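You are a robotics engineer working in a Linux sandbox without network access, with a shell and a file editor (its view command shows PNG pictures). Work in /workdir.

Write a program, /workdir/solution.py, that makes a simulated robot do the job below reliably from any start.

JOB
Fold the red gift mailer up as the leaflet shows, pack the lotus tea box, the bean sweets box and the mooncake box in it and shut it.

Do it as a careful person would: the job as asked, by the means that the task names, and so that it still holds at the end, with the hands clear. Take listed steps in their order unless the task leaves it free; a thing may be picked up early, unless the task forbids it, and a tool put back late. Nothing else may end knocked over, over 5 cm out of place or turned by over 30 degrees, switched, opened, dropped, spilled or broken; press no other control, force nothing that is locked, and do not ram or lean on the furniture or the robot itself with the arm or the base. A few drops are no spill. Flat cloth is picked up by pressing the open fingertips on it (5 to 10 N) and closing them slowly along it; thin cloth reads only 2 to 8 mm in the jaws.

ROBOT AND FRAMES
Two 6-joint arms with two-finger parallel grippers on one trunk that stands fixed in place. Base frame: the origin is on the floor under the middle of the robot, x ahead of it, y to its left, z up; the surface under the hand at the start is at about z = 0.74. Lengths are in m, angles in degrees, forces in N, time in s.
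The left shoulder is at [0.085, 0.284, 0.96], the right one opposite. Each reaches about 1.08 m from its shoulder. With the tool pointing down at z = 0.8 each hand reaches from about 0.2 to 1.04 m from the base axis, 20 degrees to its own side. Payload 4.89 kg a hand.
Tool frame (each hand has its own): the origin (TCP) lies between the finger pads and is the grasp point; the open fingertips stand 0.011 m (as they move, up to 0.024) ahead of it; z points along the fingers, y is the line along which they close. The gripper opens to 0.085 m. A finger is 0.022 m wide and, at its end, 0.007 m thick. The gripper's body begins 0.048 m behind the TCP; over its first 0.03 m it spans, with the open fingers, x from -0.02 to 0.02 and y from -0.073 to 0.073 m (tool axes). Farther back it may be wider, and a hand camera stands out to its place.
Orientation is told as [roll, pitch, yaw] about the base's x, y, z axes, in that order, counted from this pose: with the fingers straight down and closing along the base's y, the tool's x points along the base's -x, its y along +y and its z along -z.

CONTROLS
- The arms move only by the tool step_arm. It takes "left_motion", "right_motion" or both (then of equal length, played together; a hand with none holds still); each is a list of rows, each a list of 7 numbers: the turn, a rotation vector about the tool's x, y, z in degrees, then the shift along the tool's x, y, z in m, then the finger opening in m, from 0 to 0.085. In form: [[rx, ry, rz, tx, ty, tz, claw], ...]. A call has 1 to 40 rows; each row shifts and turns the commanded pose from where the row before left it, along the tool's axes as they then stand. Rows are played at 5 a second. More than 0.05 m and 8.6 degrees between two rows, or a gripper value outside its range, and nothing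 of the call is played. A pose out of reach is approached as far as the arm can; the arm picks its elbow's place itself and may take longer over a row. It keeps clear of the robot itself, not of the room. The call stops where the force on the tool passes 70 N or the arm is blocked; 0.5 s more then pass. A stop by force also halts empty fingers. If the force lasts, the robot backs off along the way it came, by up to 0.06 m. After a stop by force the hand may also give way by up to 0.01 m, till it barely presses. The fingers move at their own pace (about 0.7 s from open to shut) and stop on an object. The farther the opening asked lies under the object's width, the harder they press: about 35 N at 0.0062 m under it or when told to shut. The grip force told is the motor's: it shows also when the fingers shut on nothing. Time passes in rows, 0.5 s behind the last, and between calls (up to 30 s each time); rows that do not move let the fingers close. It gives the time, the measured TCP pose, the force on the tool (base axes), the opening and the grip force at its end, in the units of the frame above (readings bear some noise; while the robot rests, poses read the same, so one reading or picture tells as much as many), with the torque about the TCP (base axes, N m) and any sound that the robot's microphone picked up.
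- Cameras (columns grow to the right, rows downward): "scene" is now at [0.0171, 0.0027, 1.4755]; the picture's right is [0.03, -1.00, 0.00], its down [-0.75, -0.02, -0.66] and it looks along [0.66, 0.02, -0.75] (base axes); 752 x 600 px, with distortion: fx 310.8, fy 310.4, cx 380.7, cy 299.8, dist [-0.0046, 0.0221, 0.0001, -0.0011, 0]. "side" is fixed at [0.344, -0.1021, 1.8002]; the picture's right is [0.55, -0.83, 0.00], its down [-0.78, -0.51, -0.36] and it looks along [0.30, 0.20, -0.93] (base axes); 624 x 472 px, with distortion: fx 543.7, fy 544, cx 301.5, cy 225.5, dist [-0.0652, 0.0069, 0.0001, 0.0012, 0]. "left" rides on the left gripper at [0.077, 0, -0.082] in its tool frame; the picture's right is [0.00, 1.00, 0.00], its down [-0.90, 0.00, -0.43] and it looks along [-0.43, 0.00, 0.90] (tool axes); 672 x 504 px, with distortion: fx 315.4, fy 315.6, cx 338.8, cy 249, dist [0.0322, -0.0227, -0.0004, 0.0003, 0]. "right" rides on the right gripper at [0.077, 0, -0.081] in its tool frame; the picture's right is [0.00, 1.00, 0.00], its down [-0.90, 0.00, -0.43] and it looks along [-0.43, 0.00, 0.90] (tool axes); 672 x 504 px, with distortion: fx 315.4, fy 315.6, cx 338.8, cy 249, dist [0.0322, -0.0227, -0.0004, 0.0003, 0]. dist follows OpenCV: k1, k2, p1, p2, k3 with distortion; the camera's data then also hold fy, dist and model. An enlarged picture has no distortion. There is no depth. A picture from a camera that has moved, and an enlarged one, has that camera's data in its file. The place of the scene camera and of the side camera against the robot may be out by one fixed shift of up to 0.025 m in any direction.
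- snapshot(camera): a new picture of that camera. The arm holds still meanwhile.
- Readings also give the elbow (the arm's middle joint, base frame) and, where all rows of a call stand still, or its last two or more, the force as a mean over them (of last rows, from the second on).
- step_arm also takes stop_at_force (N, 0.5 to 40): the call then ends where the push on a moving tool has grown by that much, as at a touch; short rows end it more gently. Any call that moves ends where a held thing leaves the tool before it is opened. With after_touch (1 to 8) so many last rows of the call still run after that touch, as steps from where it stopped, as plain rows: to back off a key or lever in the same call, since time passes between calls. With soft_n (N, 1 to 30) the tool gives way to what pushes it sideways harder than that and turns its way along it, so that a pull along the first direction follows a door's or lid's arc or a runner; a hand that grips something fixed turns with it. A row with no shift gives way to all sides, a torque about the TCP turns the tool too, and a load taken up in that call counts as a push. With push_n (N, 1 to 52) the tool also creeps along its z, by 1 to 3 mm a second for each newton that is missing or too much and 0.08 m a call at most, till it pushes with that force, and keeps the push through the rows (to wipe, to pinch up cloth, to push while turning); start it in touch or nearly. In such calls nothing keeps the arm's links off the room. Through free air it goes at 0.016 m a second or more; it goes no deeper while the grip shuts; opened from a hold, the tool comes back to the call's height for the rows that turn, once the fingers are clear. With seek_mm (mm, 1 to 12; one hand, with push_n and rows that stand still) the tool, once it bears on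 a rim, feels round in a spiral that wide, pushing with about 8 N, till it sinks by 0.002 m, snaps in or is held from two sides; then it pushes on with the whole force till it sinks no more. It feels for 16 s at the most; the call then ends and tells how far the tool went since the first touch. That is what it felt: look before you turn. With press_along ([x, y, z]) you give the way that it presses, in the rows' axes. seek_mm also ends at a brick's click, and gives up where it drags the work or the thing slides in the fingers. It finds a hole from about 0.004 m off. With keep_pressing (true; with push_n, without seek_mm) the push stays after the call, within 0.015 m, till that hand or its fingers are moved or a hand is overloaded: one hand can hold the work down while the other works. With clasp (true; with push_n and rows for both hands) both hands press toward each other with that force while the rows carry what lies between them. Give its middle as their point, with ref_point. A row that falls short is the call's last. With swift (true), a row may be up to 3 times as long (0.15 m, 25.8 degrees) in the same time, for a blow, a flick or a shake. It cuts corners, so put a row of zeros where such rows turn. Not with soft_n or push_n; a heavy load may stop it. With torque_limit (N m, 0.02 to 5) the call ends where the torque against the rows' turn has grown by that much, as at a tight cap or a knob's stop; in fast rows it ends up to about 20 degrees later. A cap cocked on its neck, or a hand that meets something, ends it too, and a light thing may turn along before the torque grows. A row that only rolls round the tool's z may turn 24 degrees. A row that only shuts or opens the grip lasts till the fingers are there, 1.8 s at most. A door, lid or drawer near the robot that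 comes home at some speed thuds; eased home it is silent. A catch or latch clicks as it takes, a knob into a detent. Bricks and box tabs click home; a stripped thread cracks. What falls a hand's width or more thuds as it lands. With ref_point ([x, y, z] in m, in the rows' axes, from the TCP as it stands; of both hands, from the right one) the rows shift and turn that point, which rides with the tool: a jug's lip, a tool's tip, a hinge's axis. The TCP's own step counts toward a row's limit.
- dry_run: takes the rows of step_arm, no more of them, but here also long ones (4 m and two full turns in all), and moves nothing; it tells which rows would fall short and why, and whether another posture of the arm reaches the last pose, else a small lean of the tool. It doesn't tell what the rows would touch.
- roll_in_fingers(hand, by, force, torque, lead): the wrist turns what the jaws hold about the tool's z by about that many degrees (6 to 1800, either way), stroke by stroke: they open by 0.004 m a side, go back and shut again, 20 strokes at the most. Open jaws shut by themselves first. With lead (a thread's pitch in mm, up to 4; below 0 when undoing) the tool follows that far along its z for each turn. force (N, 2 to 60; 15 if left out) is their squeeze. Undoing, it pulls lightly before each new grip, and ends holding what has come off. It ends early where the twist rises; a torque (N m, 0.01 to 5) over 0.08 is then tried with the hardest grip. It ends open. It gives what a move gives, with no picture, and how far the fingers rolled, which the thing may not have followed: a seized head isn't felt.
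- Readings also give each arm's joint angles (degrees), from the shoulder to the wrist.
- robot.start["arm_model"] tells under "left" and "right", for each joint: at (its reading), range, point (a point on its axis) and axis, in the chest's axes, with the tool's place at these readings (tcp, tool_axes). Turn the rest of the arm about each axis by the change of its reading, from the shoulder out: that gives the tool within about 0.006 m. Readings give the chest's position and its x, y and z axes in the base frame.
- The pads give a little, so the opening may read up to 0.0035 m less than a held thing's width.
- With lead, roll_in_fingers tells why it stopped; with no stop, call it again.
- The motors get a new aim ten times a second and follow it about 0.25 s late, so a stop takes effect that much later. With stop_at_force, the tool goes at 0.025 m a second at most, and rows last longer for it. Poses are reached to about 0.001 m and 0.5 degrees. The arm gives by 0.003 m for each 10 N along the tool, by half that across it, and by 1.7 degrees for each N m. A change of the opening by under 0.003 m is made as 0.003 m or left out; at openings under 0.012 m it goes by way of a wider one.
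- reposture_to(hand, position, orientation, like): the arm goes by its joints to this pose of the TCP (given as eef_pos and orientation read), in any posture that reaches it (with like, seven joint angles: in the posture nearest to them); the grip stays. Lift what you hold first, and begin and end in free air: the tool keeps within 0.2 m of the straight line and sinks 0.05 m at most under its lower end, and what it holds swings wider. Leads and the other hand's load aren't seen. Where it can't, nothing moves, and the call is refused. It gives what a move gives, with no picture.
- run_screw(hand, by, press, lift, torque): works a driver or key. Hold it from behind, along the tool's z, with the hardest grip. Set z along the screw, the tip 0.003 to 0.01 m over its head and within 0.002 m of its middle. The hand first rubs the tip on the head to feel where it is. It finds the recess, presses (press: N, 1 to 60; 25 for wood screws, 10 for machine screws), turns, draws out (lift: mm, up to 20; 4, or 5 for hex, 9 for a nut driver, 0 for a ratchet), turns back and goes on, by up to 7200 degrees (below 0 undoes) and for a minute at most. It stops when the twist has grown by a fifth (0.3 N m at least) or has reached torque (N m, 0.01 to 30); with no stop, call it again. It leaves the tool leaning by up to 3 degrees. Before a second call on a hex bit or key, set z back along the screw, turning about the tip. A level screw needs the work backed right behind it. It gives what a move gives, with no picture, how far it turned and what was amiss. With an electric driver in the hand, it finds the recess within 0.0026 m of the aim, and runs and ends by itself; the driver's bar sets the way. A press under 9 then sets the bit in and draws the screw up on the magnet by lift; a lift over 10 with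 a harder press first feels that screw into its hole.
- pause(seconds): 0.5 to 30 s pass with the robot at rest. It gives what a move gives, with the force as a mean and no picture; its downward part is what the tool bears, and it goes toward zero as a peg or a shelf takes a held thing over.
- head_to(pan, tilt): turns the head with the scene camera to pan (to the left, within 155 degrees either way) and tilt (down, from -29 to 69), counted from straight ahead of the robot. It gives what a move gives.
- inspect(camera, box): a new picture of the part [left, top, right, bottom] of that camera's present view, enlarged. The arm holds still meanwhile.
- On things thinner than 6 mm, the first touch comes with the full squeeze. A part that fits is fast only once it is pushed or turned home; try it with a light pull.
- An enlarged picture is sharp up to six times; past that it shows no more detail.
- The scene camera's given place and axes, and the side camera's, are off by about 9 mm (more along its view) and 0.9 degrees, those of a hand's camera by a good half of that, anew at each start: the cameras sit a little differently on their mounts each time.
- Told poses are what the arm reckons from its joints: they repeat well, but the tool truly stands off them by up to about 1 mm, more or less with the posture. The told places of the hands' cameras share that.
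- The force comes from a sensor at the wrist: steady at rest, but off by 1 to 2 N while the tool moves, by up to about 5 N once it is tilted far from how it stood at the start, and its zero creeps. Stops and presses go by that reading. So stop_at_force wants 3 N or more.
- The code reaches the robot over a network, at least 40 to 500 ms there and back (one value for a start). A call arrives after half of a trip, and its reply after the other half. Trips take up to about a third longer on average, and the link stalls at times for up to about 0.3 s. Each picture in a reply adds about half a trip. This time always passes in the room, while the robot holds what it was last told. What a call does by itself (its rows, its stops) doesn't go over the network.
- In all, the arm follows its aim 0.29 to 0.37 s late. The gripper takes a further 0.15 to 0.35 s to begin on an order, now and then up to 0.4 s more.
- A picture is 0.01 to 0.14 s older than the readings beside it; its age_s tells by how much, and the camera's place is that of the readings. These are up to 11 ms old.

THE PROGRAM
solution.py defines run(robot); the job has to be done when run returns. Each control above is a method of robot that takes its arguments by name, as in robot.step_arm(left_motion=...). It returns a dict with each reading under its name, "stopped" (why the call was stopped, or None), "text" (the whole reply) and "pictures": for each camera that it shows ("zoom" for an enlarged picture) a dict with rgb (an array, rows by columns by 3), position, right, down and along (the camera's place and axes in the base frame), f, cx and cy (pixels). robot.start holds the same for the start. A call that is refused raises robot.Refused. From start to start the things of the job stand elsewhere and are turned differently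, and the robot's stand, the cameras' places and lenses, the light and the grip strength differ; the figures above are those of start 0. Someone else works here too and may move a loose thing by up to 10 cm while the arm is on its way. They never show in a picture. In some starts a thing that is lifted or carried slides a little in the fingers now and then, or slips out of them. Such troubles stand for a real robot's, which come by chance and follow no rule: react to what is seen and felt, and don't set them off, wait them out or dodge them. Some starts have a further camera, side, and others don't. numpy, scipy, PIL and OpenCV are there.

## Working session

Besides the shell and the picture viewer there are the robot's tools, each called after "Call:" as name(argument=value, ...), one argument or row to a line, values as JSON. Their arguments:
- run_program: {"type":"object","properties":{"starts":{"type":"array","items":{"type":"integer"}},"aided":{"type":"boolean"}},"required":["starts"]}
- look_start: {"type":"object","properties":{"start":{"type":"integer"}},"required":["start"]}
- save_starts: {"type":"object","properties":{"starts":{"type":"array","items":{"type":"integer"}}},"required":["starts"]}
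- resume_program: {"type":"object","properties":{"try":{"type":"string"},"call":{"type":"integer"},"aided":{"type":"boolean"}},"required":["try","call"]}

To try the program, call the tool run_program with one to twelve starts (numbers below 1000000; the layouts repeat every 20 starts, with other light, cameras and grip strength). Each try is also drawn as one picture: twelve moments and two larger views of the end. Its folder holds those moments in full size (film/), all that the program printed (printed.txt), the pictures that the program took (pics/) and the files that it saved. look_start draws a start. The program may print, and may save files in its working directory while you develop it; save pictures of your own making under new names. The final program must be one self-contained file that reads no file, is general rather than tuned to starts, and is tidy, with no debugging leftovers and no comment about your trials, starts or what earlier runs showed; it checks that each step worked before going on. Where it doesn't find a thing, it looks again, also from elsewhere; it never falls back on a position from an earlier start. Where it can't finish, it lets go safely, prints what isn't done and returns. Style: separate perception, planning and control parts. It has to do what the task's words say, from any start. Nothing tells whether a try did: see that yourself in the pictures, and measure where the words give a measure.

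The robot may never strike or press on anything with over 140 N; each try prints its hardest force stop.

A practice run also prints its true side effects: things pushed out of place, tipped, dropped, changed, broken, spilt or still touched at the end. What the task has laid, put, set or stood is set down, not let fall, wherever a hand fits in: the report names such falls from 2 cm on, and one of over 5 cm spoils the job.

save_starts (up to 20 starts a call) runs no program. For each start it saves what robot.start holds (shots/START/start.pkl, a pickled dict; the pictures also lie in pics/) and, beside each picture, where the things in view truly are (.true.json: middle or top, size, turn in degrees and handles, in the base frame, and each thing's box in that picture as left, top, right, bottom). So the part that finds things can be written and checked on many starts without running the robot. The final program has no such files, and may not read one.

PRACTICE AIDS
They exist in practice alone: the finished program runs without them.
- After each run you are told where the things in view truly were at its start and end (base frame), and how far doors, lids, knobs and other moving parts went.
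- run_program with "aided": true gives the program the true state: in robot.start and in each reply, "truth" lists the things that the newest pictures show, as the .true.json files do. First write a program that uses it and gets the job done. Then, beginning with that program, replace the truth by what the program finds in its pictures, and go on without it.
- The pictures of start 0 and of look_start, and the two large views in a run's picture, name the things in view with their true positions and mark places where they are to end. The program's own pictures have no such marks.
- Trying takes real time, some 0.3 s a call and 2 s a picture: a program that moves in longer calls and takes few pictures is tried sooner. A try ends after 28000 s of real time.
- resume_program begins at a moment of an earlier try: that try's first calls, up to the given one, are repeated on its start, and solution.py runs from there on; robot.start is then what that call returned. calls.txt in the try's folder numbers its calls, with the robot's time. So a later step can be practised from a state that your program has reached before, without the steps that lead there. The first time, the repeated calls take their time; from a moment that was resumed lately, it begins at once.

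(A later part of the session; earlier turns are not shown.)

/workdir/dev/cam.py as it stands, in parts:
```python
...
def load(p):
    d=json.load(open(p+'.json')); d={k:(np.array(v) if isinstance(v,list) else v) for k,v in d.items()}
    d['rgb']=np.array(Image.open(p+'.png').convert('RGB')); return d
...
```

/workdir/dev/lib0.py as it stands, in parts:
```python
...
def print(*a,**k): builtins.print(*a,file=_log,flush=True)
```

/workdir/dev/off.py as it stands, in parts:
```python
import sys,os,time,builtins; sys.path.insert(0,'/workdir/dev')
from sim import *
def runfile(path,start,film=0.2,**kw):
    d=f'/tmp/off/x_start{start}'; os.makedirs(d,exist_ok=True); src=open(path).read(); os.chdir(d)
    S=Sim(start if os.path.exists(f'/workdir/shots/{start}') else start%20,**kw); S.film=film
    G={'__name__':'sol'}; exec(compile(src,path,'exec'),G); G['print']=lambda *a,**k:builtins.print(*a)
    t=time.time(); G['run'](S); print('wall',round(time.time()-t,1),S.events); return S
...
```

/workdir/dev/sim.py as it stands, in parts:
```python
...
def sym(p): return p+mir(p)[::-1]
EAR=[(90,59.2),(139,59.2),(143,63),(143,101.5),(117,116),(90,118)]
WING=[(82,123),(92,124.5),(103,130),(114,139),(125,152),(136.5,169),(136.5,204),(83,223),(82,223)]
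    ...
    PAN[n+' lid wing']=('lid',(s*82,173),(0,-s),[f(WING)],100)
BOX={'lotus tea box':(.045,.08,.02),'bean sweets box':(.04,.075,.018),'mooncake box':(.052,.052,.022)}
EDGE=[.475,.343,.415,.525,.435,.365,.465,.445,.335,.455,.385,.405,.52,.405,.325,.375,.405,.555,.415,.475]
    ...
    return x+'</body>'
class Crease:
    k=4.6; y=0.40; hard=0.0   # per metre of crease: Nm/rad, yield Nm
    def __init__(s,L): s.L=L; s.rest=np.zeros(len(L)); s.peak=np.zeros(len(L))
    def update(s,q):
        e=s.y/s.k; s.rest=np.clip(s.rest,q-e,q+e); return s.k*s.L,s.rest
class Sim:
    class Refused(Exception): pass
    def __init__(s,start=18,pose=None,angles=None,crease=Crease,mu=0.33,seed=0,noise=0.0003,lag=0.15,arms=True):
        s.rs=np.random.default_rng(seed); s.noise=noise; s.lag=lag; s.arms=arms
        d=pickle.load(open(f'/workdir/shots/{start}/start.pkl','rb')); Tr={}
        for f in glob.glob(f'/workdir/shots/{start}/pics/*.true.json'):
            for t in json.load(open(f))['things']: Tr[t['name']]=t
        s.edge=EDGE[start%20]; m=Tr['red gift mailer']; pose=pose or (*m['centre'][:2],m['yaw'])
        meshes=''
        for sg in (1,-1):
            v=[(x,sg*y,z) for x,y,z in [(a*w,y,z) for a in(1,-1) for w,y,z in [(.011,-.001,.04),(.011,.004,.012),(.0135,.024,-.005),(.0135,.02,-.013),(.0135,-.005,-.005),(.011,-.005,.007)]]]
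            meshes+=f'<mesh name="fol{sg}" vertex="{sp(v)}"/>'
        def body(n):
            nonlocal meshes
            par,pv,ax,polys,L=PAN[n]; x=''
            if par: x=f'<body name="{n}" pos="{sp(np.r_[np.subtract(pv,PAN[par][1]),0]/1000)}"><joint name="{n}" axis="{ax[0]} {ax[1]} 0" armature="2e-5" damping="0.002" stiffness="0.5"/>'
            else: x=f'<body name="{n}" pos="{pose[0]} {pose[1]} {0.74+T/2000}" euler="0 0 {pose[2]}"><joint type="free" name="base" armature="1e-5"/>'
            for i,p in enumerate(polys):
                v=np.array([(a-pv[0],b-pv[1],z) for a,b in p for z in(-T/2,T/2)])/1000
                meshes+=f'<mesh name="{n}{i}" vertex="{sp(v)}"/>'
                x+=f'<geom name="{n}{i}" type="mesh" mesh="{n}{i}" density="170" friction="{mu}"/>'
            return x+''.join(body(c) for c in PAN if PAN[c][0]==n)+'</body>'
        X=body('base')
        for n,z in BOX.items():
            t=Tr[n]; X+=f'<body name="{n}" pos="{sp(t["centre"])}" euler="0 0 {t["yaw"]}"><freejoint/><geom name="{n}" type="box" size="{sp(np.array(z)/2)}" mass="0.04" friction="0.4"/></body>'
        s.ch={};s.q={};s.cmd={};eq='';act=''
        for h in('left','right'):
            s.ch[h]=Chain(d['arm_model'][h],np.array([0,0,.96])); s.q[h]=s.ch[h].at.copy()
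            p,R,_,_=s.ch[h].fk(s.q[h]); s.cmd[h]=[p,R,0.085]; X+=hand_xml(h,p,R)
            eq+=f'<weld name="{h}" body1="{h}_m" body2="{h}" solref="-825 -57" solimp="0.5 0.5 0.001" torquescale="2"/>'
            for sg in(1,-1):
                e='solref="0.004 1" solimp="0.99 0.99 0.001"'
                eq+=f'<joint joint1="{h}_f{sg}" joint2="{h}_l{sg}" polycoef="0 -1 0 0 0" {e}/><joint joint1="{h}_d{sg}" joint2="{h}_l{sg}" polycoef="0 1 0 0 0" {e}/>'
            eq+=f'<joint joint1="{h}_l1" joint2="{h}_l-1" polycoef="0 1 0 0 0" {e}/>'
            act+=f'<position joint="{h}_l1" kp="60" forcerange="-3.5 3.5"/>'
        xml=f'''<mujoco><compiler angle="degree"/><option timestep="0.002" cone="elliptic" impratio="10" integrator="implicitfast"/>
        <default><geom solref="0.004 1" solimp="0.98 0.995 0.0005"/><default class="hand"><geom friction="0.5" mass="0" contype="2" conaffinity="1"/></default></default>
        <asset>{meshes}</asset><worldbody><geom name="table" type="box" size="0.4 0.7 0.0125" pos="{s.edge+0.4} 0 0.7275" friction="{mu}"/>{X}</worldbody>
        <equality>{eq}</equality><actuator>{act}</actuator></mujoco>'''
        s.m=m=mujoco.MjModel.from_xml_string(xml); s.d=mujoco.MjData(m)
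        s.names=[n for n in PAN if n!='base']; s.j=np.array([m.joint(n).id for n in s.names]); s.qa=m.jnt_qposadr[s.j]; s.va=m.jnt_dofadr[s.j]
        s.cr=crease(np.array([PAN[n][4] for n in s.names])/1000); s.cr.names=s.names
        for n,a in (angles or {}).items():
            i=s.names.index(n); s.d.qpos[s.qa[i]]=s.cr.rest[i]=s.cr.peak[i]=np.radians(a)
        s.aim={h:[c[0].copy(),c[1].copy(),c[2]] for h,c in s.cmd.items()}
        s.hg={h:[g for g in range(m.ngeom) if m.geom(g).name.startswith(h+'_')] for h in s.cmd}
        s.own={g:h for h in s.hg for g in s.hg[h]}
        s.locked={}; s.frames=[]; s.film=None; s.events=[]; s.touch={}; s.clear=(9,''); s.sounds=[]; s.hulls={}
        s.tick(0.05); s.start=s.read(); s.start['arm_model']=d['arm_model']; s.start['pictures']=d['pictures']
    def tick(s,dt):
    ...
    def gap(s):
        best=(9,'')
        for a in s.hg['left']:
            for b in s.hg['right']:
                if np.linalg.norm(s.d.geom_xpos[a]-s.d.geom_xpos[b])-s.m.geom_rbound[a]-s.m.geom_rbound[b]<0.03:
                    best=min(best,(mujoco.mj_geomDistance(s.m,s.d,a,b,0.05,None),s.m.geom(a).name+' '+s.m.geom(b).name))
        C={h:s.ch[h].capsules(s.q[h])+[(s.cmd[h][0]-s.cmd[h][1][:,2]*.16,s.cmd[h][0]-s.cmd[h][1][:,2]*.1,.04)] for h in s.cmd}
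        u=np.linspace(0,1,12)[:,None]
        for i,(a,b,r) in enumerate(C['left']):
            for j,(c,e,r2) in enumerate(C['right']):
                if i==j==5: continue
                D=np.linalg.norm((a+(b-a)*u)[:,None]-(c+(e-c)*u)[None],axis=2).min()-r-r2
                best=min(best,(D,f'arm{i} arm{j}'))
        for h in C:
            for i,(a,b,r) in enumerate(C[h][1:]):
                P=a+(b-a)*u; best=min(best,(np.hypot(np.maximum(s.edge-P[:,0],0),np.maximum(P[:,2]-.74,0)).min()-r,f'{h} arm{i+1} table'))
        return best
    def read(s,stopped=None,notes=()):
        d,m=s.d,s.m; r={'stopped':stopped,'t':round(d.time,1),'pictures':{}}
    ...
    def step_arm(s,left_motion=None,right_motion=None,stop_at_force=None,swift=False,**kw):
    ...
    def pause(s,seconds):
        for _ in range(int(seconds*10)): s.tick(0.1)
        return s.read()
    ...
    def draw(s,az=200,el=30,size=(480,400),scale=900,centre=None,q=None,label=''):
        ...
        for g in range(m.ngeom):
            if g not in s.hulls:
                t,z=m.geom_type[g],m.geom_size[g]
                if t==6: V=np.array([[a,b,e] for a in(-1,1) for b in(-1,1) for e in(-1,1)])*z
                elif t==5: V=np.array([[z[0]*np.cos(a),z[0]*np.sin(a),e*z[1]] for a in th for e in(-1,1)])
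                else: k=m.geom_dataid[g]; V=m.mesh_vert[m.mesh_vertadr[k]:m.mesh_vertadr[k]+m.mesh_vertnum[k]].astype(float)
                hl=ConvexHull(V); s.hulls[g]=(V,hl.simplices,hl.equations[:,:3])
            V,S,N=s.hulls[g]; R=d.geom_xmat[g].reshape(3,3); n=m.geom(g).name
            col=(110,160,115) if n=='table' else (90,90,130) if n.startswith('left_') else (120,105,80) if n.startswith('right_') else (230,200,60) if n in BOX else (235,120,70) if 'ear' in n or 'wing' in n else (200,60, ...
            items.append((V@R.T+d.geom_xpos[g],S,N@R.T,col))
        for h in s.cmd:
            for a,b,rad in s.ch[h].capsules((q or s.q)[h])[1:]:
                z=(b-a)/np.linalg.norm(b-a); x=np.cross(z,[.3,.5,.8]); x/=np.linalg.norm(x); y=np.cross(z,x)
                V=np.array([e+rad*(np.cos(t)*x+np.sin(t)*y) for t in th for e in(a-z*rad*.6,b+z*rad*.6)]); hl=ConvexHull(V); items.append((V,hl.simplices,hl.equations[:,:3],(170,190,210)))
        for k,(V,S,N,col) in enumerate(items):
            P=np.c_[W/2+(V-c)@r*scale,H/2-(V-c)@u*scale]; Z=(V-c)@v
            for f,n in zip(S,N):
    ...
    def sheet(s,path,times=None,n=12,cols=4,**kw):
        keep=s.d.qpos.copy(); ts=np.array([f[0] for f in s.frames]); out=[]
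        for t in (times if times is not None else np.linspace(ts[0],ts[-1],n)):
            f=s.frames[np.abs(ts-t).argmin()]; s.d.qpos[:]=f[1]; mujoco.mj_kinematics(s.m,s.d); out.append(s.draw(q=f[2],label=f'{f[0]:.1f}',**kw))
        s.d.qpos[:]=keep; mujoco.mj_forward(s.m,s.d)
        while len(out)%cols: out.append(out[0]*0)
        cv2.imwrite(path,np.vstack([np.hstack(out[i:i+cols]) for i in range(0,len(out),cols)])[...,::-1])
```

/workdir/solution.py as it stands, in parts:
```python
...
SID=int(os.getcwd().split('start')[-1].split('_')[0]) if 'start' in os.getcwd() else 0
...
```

View /workdir/runs/002_start10/leaf.png

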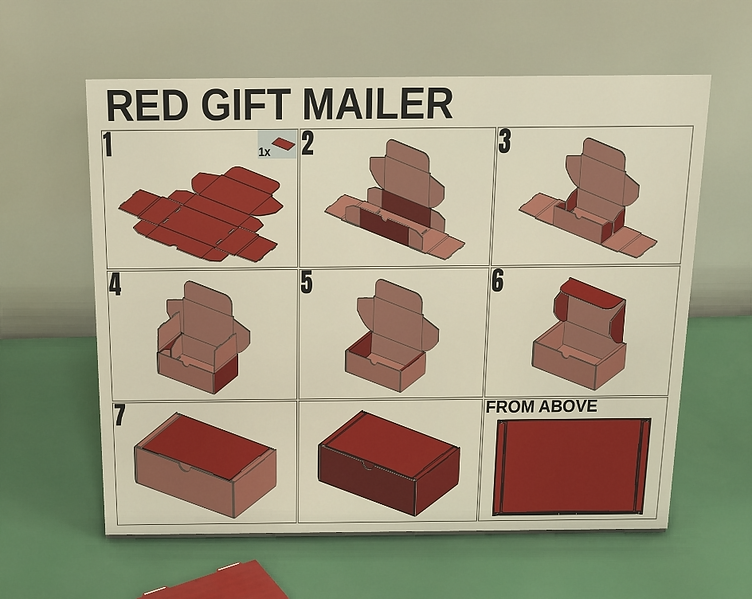

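View /workdir/runs/011_start3/film.png

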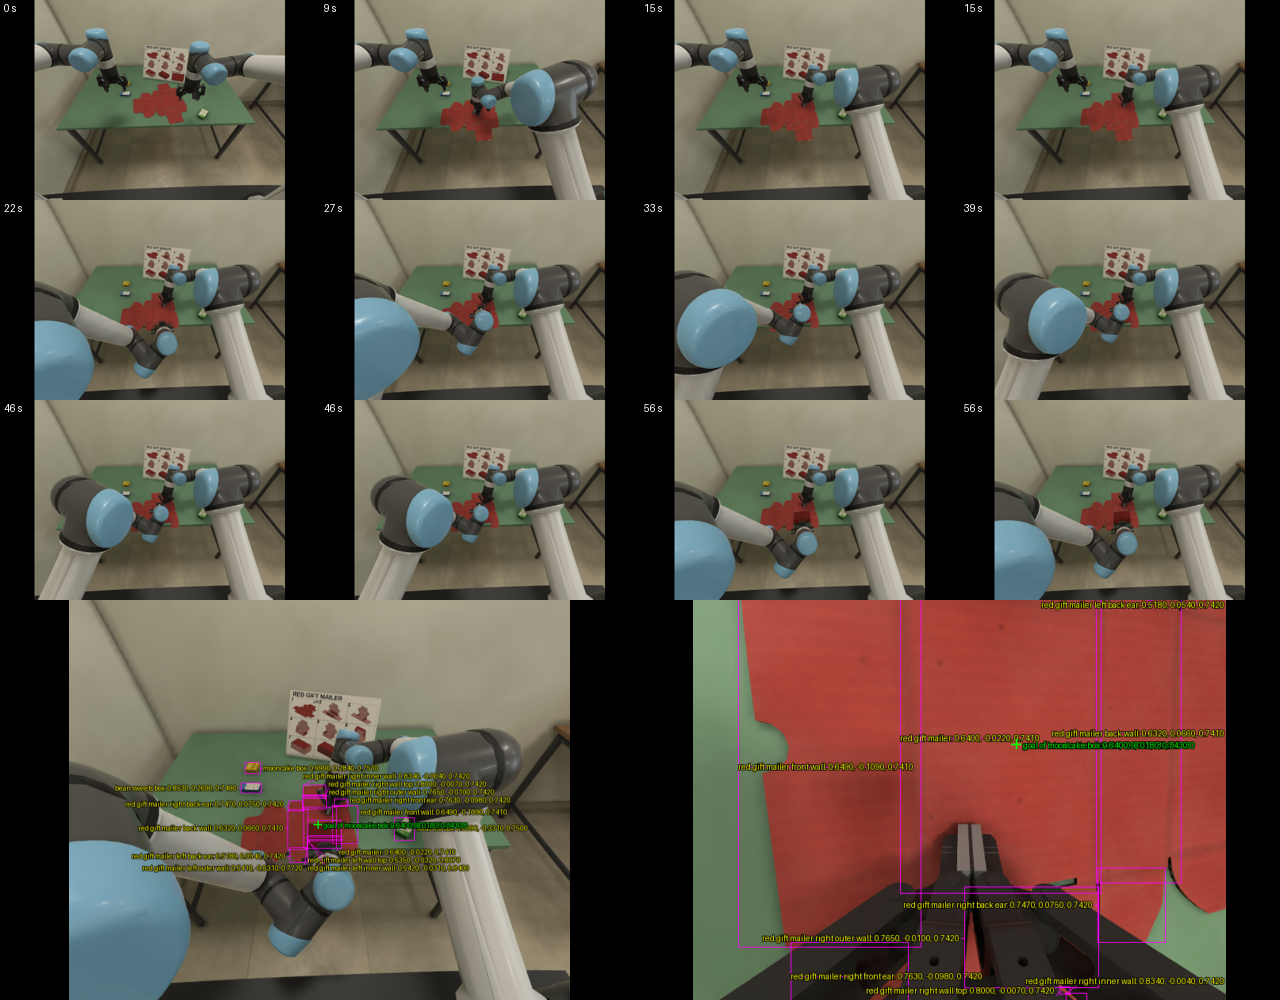

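```bash
cd /workdir; python3 - <<'E'
s=open('dev/sim.py').read()
a=s.index('class Crease:'); b=s.index('class Sim:')
s=s[:a]+'''class Crease:
    k=4.3; M=1.15; e=np.radians(11.3)
    def __init__(s,L): s.L=L; s.rest=np.zeros(len(L)); s.peak=np.zeros(len(L))
    def update(s,q):
        s.peak=np.maximum(s.peak,q); over=np.maximum(s.peak-s.e,0)
        s.rest=np.maximum(s.rest,0.47*over)
        s.rest+=np.maximum(0.635*np.maximum(q-s.e,0)-s.rest,0)*0.01/1.8
        return np.minimum(s.k,s.M/np.maximum(s.peak-0.54*over,1e-3))*s.L,s.rest
'''+s[b:]
s=s.replace('armature="2e-5" damping="0.002" stiffness="0.5"/>','armature="2e-5" damping="0.002" stiffness="0.5" range="-5 140" solreflimit="0.01 1" frictionloss="{L*3e-5}"/>')
s=s.replace("EAR=[(90,59.2),(139,59.2)","EAR=[(90,59.9),(139,59.9)")
s=s.replace("<equality>{eq}</equality>","<contact>{ex}</contact><equality>{eq}</equality>")
s=s.replace("        xml=f'''<mujoco>","        ex=''.join(f'<exclude body1=\"{a} outer wall\" body2=\"{b} wall\"/>' for a in('left','right') for b in('front','back'))+''.join(f'<exclude body1=\"{a} inner wall\" body2=\"base\"/>' for a in('left','right'))\n        xml=f'''<mujoco>")
s=s.replace("s.d.qpos[s.qa[i]]=s.cr.rest[i]=s.cr.peak[i]=np.radians(a)","s.d.qpos[s.qa[i]]=s.cr.rest[i]=np.radians(a); s.cr.peak[i]=np.radians(a/.635+11.3)")
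s=s.replace("""        return best
    def read""","""        for h in s.hg:
            for g in s.hg[h]:
                if s.d.geom_xpos[g][0]<0.28: best=min(best,(mujoco.mj_geomDistance(s.m,s.d,g,s.m.geom('platform').id,0.05,None),s.m.geom(g).name+' platform'))
            for i,(a,b,r) in enumerate(C[h][1:]):
                P=a+(b-a)*u; best=min(best,(np.hypot(np.maximum(P[:,0]-.16,0),np.maximum(P[:,2]-.80,0)).min()-r,f'{h} arm{i+1} platform'))
        return best
    def read""")
s=s.replace('{X}</worldbody>','<geom name="platform" type="box" size="0.1 0.5 0.02" pos="0.06 0 0.78" contype="0" conaffinity="0"/>{X}</worldbody>')
s=s.replace("col=(110,160,115) if n=='table'","col=(60,60,60) if n=='platform' else (110,160,115) if n=='table'")
s=s.replace("def __init__(s,start=18,pose=None,angles=None,","def __init__(s,start=18,pose=None,angles=None,edge=None,boxes=None,")
s=s.replace("s.edge=EDGE[start%20];","s.edge=edge or EDGE[start%20];")
s=s.replace("t=Tr[n]; X+=","t=Tr[n] if boxes is None else dict(centre=(*boxes[n][:2],.74+z[2]/2),yaw=boxes[n][2]); X+=")
open('dev/sim.py','w').write(s)
E
python3 - <<'E'
import json,glob
for k in range(20):
    T={}
    for f in glob.glob(f'/workdir/shots/{k}/pics/*.true.json'):
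        for t in json.load(open(f))['things']: T[t['name']]=t
    EDGE=[.475,.343,.415,.525,.435,.365,.465,.445,.335,.455,.385,.405,.52,.405,.325,.375,.405,.555,.415,.475]
    o=f'{k:2d} E{EDGE[k]*1000:.0f}'
    for n,t in T.items():
        if n.startswith('red gift mailer '): continue
        c=t.get('centre') or t.get('top')
        o+=f" | {n[:4]} {c[0]*1000-EDGE[k]*1000:.0f},{c[1]*1000:.0f},{t.get('yaw')}"
    print(o)
E
python3 -c "
import pickle;d=pickle.load(open('/workdir/shots/0/start.pkl','rb'));print(d.keys());print(d['arm_model']['left']['range'],d['arm_model']['right']['range']);print({k:(v if k!='rgb' else v.shape) for k,v in d['pictures']['left'].items()})"
```

```text
 0 E475 | red  183,-42,-13.0 | lotu 142,-332,144.0 | bean 223,324,160.0 | moon 226,418,-164.0
 1 E343 | red  128,-34,-67.0 | lotu 375,-232,-153.0 | bean 154,312,143.0 | moon 308,267,137.0
 2 E415 | red  201,-14,84.0 | lotu 411,-178,124.0 | bean 319,243,-141.0 | moon 112,276,87.0
 3 E525 | red  242,-94,11.0 | lotu 84,-331,-130.0 | bean 328,269,175.0 | moon 465,284,171.0
 4 E435 | red  185,93,101.0 | lotu 196,-240,-68.0 | bean 265,564,-153.0 | moon 146,388,-73.0
 5 E365 | red  114,139,149.0 | lotu 166,-168,88.0 | bean 193,343,70.0 | moon 57,356,38.0 | mail 562,161,-95.0
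 6 E465 | red  186,149,-30.0 | lotu 171,-160,8.0 | bean 284,554,-145.0 | moon 138,485,74.0
 7 E445 | red  131,24,-36.0 | lotu 93,-237,-128.0 | bean 357,432,106.0 | moon 137,359,10.0
 8 E335 | red  213,38,-95.0 | lotu 62,-178,135.0 | bean 314,403,139.0 | moon 333,251,-30.0
 9 E455 | red  123,-109,-71.0 | lotu 168,-437,-76.0 | bean 325,143,-135.0 | moon 131,177,30.0
10 E385 | red  265,-84,23.0 | lotu 66,-419,146.0 | bean 171,320,0.0 | moon 386,250,-81.0
11 E405 | red  262,-17,135.0 | lotu 175,-418,-64.0 | bean 248,219,159.0 | moon 97,283,-100.0
12 E520 | red  138,-91,-73.0 | lotu 166,-438,-148.0 | bean 300,186,-111.0 | moon 106,294,-142.0
13 E405 | red  164,-84,-55.0 | lotu 158,-375,67.0 | bean 230,251,-69.0 | moon 85,248,4.0
14 E325 | red  249,-89,-63.0 | lotu 252,-427,-126.0 | bean 259,165,-10.0 | moon 257,360,-95.0
15 E375 | red  327,-42,100.0 | lotu 89,-282,-117.0 | bean 349,348,-156.0 | moon 70,340,159.0
16 E405 | red  185,0,-51.0 | lotu 183,-321,54.0 | bean 193,266,-168.0 | moon 65,311,-141.0
17 E555 | red  110,188,-124.0 | lotu 271,-344,-17.0 | bean 328,422,4.0 | moon 351,323,142.0
18 E415 | red  204,-25,-83.0 | lotu 133,-388,-63.0 | bean 199,307,-77.0 | moon 353,234,-139.0
19 E475 | red  333,47,73.0 | lotu 181,-356,-36.0 | bean 217,514,-92.0 | moon 282,387,-66.0
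dict_keys(['stopped', 'text', 't', 'left_eef_pos', 'left_orientation', 'left_wrist_force', 'left_wrist_torque', 'left_width', 'left_grip_force', 'left_joint angles', 'left_elbow', 'right_eef_pos', 'right_orientation', 'right_wrist_force', 'right_wrist_torque', 'right_width', 'right_grip_force', 'right_joint angles', 'right_elbow', 'chest position', 'chest axes', 'head pan, tilt', 'pictures', 'arm_model'])
[[-170.0, 170.0], [-95.0, 112.0], [0.0, 0.0], [2.0, 164.0], [-66.0, 273.0], [-170.0, 170.0], [-175.0, 175.0]] [[-170.0, 170.0], [-95.0, 112.0], [0.0, 0.0], [2.0, 164.0], [-66.0, 273.0], [-170.0, 170.0], [-175.0, 175.0]]
{'position': array([0.5205, 0.3818, 1.0749]), 'right': array([-0.0021,  1.    , -0.002 ]), 'down': array([0.9031, 0.0028, 0.4294]), 'along': array([ 4.294e-01, -9.000e-04, -9.031e-01]), 'f': 315.4, 'cx': 338.8, 'cy': 249.0, 'fy': 315.6, 'dist': array([ 0.0322, -0.0227, -0.0004,  0.0003,  0.    ]), 'model': 'radial', 'age_s': 0.042, 'rgb': (504, 672, 3)}
```

```bash
mkdir -p /workdir/src; cd /workdir/src
cat > a_head.py <<'E'
"""Fold the red gift mailer, pack three boxes in it and shut it.

Lengths are in mm and angles in degrees.  The mailer's own frame has its origin
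on the table under the middle of its floor, y toward the lid and z up.
"""
import cv2
import numpy as np
from scipy.spatial.transform import Rotation

LEFT, RIGHT = -1, 1
HAND_NAME = {LEFT: "left", RIGHT: "right"}


class Trouble(Exception):
    """A step did not work out."""


def sin(a):
    return np.sin(np.radians(a))


def cos(a):
    return np.cos(np.radians(a))


def wrap(a, period=360):
    return (a + period / 2) % period - period / 2


def turn(axis, angle):
    return Rotation.from_rotvec(np.multiply(axis, angle), degrees=True).as_matrix()


def turn_z(angle):
    return np.array([[cos(angle), -sin(angle), 0], [sin(angle), cos(angle), 0], [0, 0, 1]])


def steps(first, last, most):
    """Values from first to last, both included, at most `most` apart."""
    return np.linspace(first, last, max(1, int(np.ceil(abs(last - first) / most))) + 1)


def blend(x, *knots):
    """The piecewise linear function through the knots (x, value), at x."""
    xs = [k[0] for k in knots]
    values = np.array([k[1] for k in knots], float)
    if values.ndim == 1:
        return np.interp(x, xs, values)
    return np.array([np.interp(x, xs, column) for column in values.T])


# ---------------------------------------------------------------- hand poses
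#
# A pose is [x, y, z, camera, lean x, lean y, gap]: the point midway between the
# fingertips, the azimuth of the hand's camera side, the angles by which the hand's
# body leans toward x and toward y, and the opening.

TOOL_DOWN = np.diag([-1.0, 1.0, -1.0])
FINGER_HALF_WIDTH, FINGER_THICKNESS = 11.0, 7.0


def tool_axes(pose):
    return turn((-pose[5], pose[4], 0), 1) @ turn_z(pose[3] + 180) @ TOOL_DOWN


def tip_ahead(gap):
    """How far the fingertips stand ahead of the TCP."""
    return np.sqrt(57.5 ** 2 - (gap / 2 - 5.7) ** 2) - 33


def tcp_of(pose):
    return pose[:3] - tool_axes(pose)[:, 2] * tip_ahead(pose[6])


def pose_at(point, camera, lean=(0, 0), gap=0):
    return np.array([*point, camera, *lean, gap], float)


def pose_pushing(point, way, camera, lean=(0, 0), gap=0):
    """The pose whose fingertips, pushing along `way`, just touch a plane through `point`."""
    pose = pose_at(point, camera, lean, gap)
    x, y, _ = np.abs(np.dot(way, tool_axes(pose)))
    pose[:3] -= np.multiply(way, FINGER_HALF_WIDTH * x + (gap / 2 + FINGER_THICKNESS) * y)
    return pose


def pose_with_finger(point, which, camera, lean=(0, 0), gap=0, outer=False):
    """The pose that puts the pad's end (or the back) of the finger on the side `which` at `point`."""
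    pose = pose_at(point, camera, lean, gap)
    across = tool_axes(pose)[:, 1]
    pose[:3] -= across * np.sign(across @ which) * (gap / 2 + outer * FINGER_THICKNESS)
    return pose


def shifted(pose, x=0, y=0, z=0):
    return pose + [x, y, z, 0, 0, 0, 0]


class Frame:
    """A frame standing on the table; mirrored, it lets one plan serve both sides."""

    def __init__(self, origin, yaw, side=RIGHT):
        self.origin, self.yaw, self.side = np.array(origin, float), yaw, side
        self.axes = turn_z(yaw) * [side, 1, 1]

    def seen_from(self, side):
        return Frame(self.origin, self.yaw, side)

    def point(self, local):
        return self.origin + np.asarray(local) @ self.axes.T

    def local(self, point):
        return (np.asarray(point) - self.origin) @ self.axes

    def __call__(self, pose):
        """A pose, or a list of them, in the base frame."""
        if isinstance(pose, list):
            return [self(p) for p in pose]
        camera = self.yaw + (pose[3] if self.side == RIGHT else 180 - pose[3])
        return pose_at(self.point(pose[:3]), camera, self.axes[:2, :2] @ pose[4:6], pose[6])
E
cat > d_control.py <<'E'


# ------------------------------------------------------------------- control

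CAMERA_AZIMUTH_FROM = {LEFT: -30, RIGHT: -330}   # each wrist turns through 360 degrees from here


class Arms:
    """Plays paths of poses on the two arms and keeps their latest readings."""

    def __init__(self, robot):
        self.robot = robot
        self.reading = robot.start
        self.aim = {hand: self.pose(hand) for hand in HAND_NAME}

    def read(self, hand, what):
        return np.array(self.reading[f"{HAND_NAME[hand]}_{what}"], float)

    def force(self, hand):
        return self.read(hand, "wrist_force")

    def pose(self, hand):
        axes = Rotation.from_euler("xyz", self.read(hand, "orientation"), degrees=True).as_matrix() @ TOOL_DOWN
        body = -axes[:, 2]
        lean = body[:2] / max(np.hypot(*body[:2]), 1e-9) * np.degrees(np.arccos(min(body[2], 1)))
        camera = turn((-lean[1], lean[0], 0), -1) @ axes[:, 0]
        gap = float(np.clip(self.read(hand, "width") * 1000, 0, 85))
        tip = self.read(hand, "eef_pos") * 1000 + axes[:, 2] * tip_ahead(gap)
        return self.unwound(hand, pose_at(tip, np.degrees(np.arctan2(camera[1], camera[0])), lean, gap))

    @staticmethod
    def unwound(hand, pose):
        pose = np.array(pose, float)
        pose[3] = (pose[3] - CAMERA_AZIMUTH_FROM[hand]) % 360 + CAMERA_AZIMUTH_FROM[hand]
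        return pose

    def adopt_measured(self, hand):
        pose, gap = self.pose(hand), self.aim[hand][6]
        pose[:3] += tool_axes(pose)[:, 2] * (tip_ahead(gap) - tip_ahead(pose[6]))
        pose[6] = gap
        self.aim[hand] = pose

    def move(self, paths, step=45, **options):
        """Move the hands together along {hand: poses}, `step` mm a row at most.

        Returns why the move was cut short, or None.
        """
        rows = self.sampled(paths, step)
        retries = 3
        while len(next(iter(rows.values()))):
            motions = {HAND_NAME[h] + "_motion": self.encoded(h, poses[:40]) for h, poses in rows.items()}
            self.reading = self.robot.step_arm(**motions, **options)
            why = self.reading["stopped"] or ("out of reach" if "out of reach" in self.reading["text"] else None)
            if why:
                for hand in rows:
                    self.adopt_measured(hand)
                if "held thing left" not in why or not retries:
                    return why
                retries -= 1
                done = max(np.linalg.norm(p[:40, :3] - self.aim[h][:3], axis=1).argmin() for h, p in rows.items())
                rows = self.sampled({h: list(p[min(done + 1, len(p) - 1):]) for h, p in rows.items()}, step)
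                continue
            for hand, poses in rows.items():
                self.aim[hand] = poses[:40][-1]
            rows = {hand: poses[40:] for hand, poses in rows.items()}
        return None

    def go(self, paths, step=45, **options):
        """Like move, for a move that must not be cut short."""
        why = self.move(paths, step, **options)
        if why:
            raise Trouble(f"a move was cut short: {why}")

    def sampled(self, paths, step):
        paths = {h: [self.unwound(h, p) for p in (path if isinstance(path, list) else [path])]
                 for h, path in paths.items()}
        count = max(map(len, paths.values()))
        paths = {h: [self.aim[h]] + path + path[-1:] * (count - len(path)) for h, path in paths.items()}
        rows = {hand: [] for hand in paths}
        for i in range(count):
            n = 1
            for path in paths.values():
                change = path[i + 1] - path[i]
                swing = np.hypot(change[3], np.hypot(*change[4:6])) + 0.3 * min(abs(change[3]), np.hypot(*change[4:6]))
                shift = max(np.linalg.norm(change[:3]), np.linalg.norm(tcp_of(path[i + 1]) - tcp_of(path[i])))
                n = max(n, int(np.ceil(shift / step)), int(np.ceil(swing / 7.5)), int(np.ceil(abs(change[6]) / 22)))
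            for hand, path in paths.items():
                rows[hand] += list(np.linspace(path[i], path[i + 1], n + 1)[1:])
        return {hand: np.array(poses) for hand, poses in rows.items()}

    def encoded(self, hand, poses):
        rows, before = [], self.aim[hand]
        for pose in poses:
            axes = tool_axes(before)
            swing = Rotation.from_matrix(axes.T @ tool_axes(pose)).as_rotvec(degrees=True)
            shift = (tcp_of(pose) - tcp_of(before)) @ axes / 1000
            rows.append([float(v) for v in (*swing, *shift, np.clip(pose[6] / 1000, 0, 0.085))])
            before = pose
        return rows

    def wait(self, seconds):
        self.reading = self.robot.pause(seconds=seconds)
E
cat > /workdir/dev/x_truth.py <<'E'


# ---- development only
import os, builtins, time
try: SID=int(os.getcwd().split('start')[-1].split('_')[0])
except Exception: SID=0
_log=open('log.txt','w')
def print(*a,**k): builtins.print(*a,file=_log,flush=True)
EDGES=[.475,.343,.415,.525,.435,.365,.465,.445,.335,.455,.385,.405,.52,.405,.325,.375,.405,.555,.415,.475]
class Spy:
    def __init__(s,robot):
        s.r=robot; s.start=robot.start; s.Refused=robot.Refused; s.T={}; s.n=0; s.t0=time.time(); s.notes=[]; s.last=robot.start; s.note(robot.start)
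        s.edge=getattr(robot,'edge',None) if type(robot).__name__=='Sim' else EDGES[SID%20]
    def note(s,r):
        for t in r.get('truth') or []: s.T[t['name'].replace('red gift mailer ','')]=t
        s.seen=[t['name'].replace('red gift mailer ','') for t in r.get('truth') or []]
        if 'left_eef_pos' in r:
            s.last=r
            if s.n: s.notes+=[l[:200] for l in r['text'].split('\n') if not l.startswith(('t:','left_','right_','chest','head pan')) and 'joints allow' not in l]
        return r
    def __getattr__(s,k):
        f=getattr(s.r,k)
        def g(**a):
            s.n+=1; return s.note(f(**a))
        return g
    def frame(s):
        m=s.T['red gift mailer']; return Frame((m['centre'][0]*1000,m['centre'][1]*1000,740),m['yaw'])
    def angles(s): return {k:t['now'] for k,t in s.T.items() if 'now' in t}
def show(job,tag='',F=None):
    s=job.arms.robot; F=F or s.frame(); o=[]
    for h in (LEFT,RIGHT):
        t=F.local(job.arms.pose(h)[:3])
        if np.abs(t[:2]).max()<270 and t[2]<240: o.append(f"{'LR'[h>0]} {t[0]:.0f},{t[1]:.0f},{t[2]:.1f} F"+','.join(f'{x:.0f}' for x in job.arms.force(h)@F.axes)+(f" w{job.arms.pose(h)[6]:.0f}" if job.arms.pose(h)[6]>1.5 else ''))
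    ab=lambda k:''.join(w[0] for w in k.split()) if k!='lid' else k
    m=s.T['red gift mailer']; old=getattr(s,'old',{}); A=s.angles()
    ch={ab(k):round(v) for k,v in A.items() if abs(v-old.get(k,0))>1.5 or tag.endswith('!') and abs(v)>1.5}; s.old={k:(v if ab(k) in ch else old.get(k,0)) for k,v in A.items()}
    print(f"#{s.n} {tag} t{s.last['t']:.0f}",' | '.join(o),f"@{m['centre'][0]*1000-s.edge*1000:.0f},{m['centre'][1]*1000:.0f},{m['yaw']:.0f}"+(f" tilt{m['tilt']:.0f}" if m.get('tilt') else ''),' '.join(f'{k}{v}' for k,v in ch.items()),*s.notes); s.notes=[]
class TruthSight:
    def __init__(s,spy): s.spy=spy; s.edge=spy.edge*1000; s.table=740
    def mailer(s): return s.spy.frame()
    def angle(s,name): return s.spy.angles().get(name,0)
    def box(s,name):
        t=s.spy.T[name]; return Frame((t['centre'][0]*1000,t['centre'][1]*1000,740),t['yaw'])
E
cat > /workdir/dev/build.py <<'E'
import sys,glob
def source(extra=()):
    return ''.join(open(f).read() for f in sorted(glob.glob('/workdir/src/*.py')))+''.join(open('/workdir/dev/'+f).read() for f in extra)
if __name__=='__main__': open('/workdir/solution.py','w').write(source(sys.argv[1:]))
E
cat > /workdir/dev/st.py <<'E'
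"""run stages on the stand-in; states are cached by name"""
import sys,os,time,builtins,copy,traceback; sys.path.insert(0,'/workdir/dev')
from sim import *
from build import source
os.makedirs('/tmp/off',exist_ok=True); os.chdir('/tmp/off')
def load(extra=('x_truth.py',)):
    G={'__name__':'sol'}; src=source(extra); open('/tmp/off/sol.py','w').write(src); exec(compile(src,'/tmp/off/sol.py','exec'),G); G['print']=lambda *a,**k:builtins.print(*a); return G
FAR={'lotus tea box':(.62,-.45,0),'bean sweets box':(.62,.42,0),'mooncake box':(.72,.42,0)}
def new(edge=.415,y=0,yaw=-90,back=.027,**kw):
    kw.setdefault('boxes',FAR); S=Sim(18,pose=(edge+back,y,yaw),edge=edge,**kw); S.film=0.2; return S
def save(S,n): pickle.dump((S.edge,S.d.qpos.copy(),S.d.ctrl.copy(),S.d.mocap_pos.copy(),S.d.mocap_quat.copy(),S.cr.rest,S.cr.peak,S.cmd,S.aim,S.q,S.locked),open(f'/tmp/off/{n}.pkl','wb'))
def restore(n,**kw):
    e,q,c,mp,mq,r,p,cmd,aim,Q,lk=pickle.load(open(f'/tmp/off/{n}.pkl','rb')); S=new(e,**kw)
    S.d.qpos[:]=q; S.d.qvel[:]=0; S.d.ctrl[:]=c; S.d.mocap_pos[:]=mp; S.d.mocap_quat[:]=mq; S.cr.rest=r; S.cr.peak=p; S.cmd=cmd; S.aim=aim; S.q=Q; S.locked=lk
    S.tick(0.05); S.start={**S.start,**S.read()}; S.frames=[]; return S
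def job(G,S):
    spy=G['Spy'](S); J=G['Job'].__new__(G['Job']); J.arms=G['Arms'](spy); J.sight=G['TruthSight'](spy); J.log=lambda tag='',F=None:G['show'](J,tag,F); return J
def attempt(f,*a):
    try: f(*a); return True
    except Exception as e: print('FAILED',repr(e)); (type(e).__name__!='Trouble') and traceback.print_exc(); return False
E
cat > f_job.py <<'E'


# ----------------------------------------------------------------------- job

CARD = 2.9
HALF_DEPTH, HALF_WIDTH, HEIGHT = 56.6, 93.3, 62.9


class Job:
    def park_pose(self, hand):
        return pose_at((self.sight.edge + 60, -hand * 330, self.sight.table + 230), 180)

    def press(self, hand, pose, force=18):
        """Press the fingertips, now just above `pose`, on the card."""
        before = self.arms.force(hand)[2]
        self.arms.go({hand: shifted(pose, z=-force / 2.6)}, step=5)
        if self.arms.force(hand)[2] - before < 0.4 * force:
            raise Trouble("the hand does not bear on the mailer")

    def raise_back_wall(self):
        arms, f = self.arms, self.sight.mailer()
        down = (0, 0, -1)

        def lever(z):
            return pose_pushing((-30, -102, z), down, 180, (-15, 0))

        def peg(angle, x=54, r=196):
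            way = np.array([0, -sin(angle), cos(angle)])
            point = np.array([x, HALF_DEPTH + r * cos(angle), CARD / 2 + r * sin(angle)])
            return pose_pushing(point, way, 180, (blend(angle, (30, 70), (100, 50)), 0))

        arms.go({LEFT: f([lever(120), lever(12)]), RIGHT: f([shifted(peg(10, 110), z=120), peg(10, 110)])})
        arms.go({LEFT: f(lever(-17))}, step=6)
        self.log('levered', f)
        arms.go({RIGHT: f(peg(10))}, step=20)
        self.log('peg in', f)
        hold = pose_pushing((-76, 2, CARD), down, -135, (-38, -22))
        arms.go({LEFT: f([lever(-8), lever(0), lever(25), shifted(hold, z=25), shifted(hold, z=4)])}, step=25)
        self.log('released', f)
        self.press(LEFT, f(hold))
        self.log('hold', f)
        for a, b in ((10, 60), (60, 100), (100, 146)):
            arms.go({RIGHT: f([peg(x) for x in steps(a, b, 7)])})
            self.log('fold', f)
        arms.wait(4)
        arms.go({RIGHT: f([peg(x) for x in steps(146, 66, 8)] + [peg(66, 170)])})
        self.log('done!', f)
E
cat > /tmp/t1.py <<'E'
import sys; sys.path.insert(0,'/workdir/dev')
from st import *
G=load(); S=new(.415); J=job(G,S); t=time.time()
attempt(J.raise_back_wall); save(S,'bw'); print(time.time()-t)
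S.sheet('/tmp/s.png',az=200,el=25,scale=700,centre=(.48,0,.82))
E
python3 /tmp/t1.py
```

```text
#2 levered t7 L -30,-102,-13.9 F0,0,1 | R 110,251,24.3 F0,0,-0 @24,0,-90 tilt15 fw-2 bw-2
#3 peg in t8 L -30,-102,-13.9 F-0,-1,0 | R 54,252,24.4 F0,1,0 @21,4,-88 tilt15  TOUCH {'right_cpl/right lid wing': 1.6}
#4 released t12 L -76,2,15.9 F0,0,0 | R 54,252,24.3 F-0,0,-0 @22,4,-88 tilt8 fw0 bw0 TOUCH {'right_cpl/right lid wing': 0.7, 'right_fol/tuck flap': 0.2}
#5 hold t13 L -76,2,11.3 F-1,1,22 | R 54,252,24.1 F0,0,-0 @23,4,-88 bw8 lid6 TOUCH {'right_fol/tuck flap': 1.0}
#6 fold t16 L -77,2,11.8 F-2,1,26 | R 54,164,165.8 F3,1,1 @24,5,-87 tilt3 bw50 lid15 tf3 low3 TOUCH {'right_fol/tuck flap': 4.7}
#7 fold t18 L -76,2,11.3 F-0,-0,21 | R 54,31,195.9 F0,1,1 @21,4,-88 bw89 low0 TOUCH {'right_fol/tuck flap': 3.6}
#8 fold t20 L -75,1,11.8 F2,-4,19 | R 54,-97,123.7 F-2,7,11 @8,4,-97 bw100 lid53 tf28 llw-16 TOUCH {'right_fol/tuck flap': 3.3, 'left_cyl/left lid wing': 18.8, 'left_body/left lid wing': 18.5}
#10 done! t28 L -77,2,11.3 F-1,1,19 | R 170,146,176.8 F-0,-0,0 @8,5,-98 bw51 lid28 tf10 llw0 TOUCH {'left_body/left lid wing': 16.1} TOUCH {'left_body/left lid wing': 13.6, 'right_fol/tuck flap': 0.8}
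2.114630699157715
```

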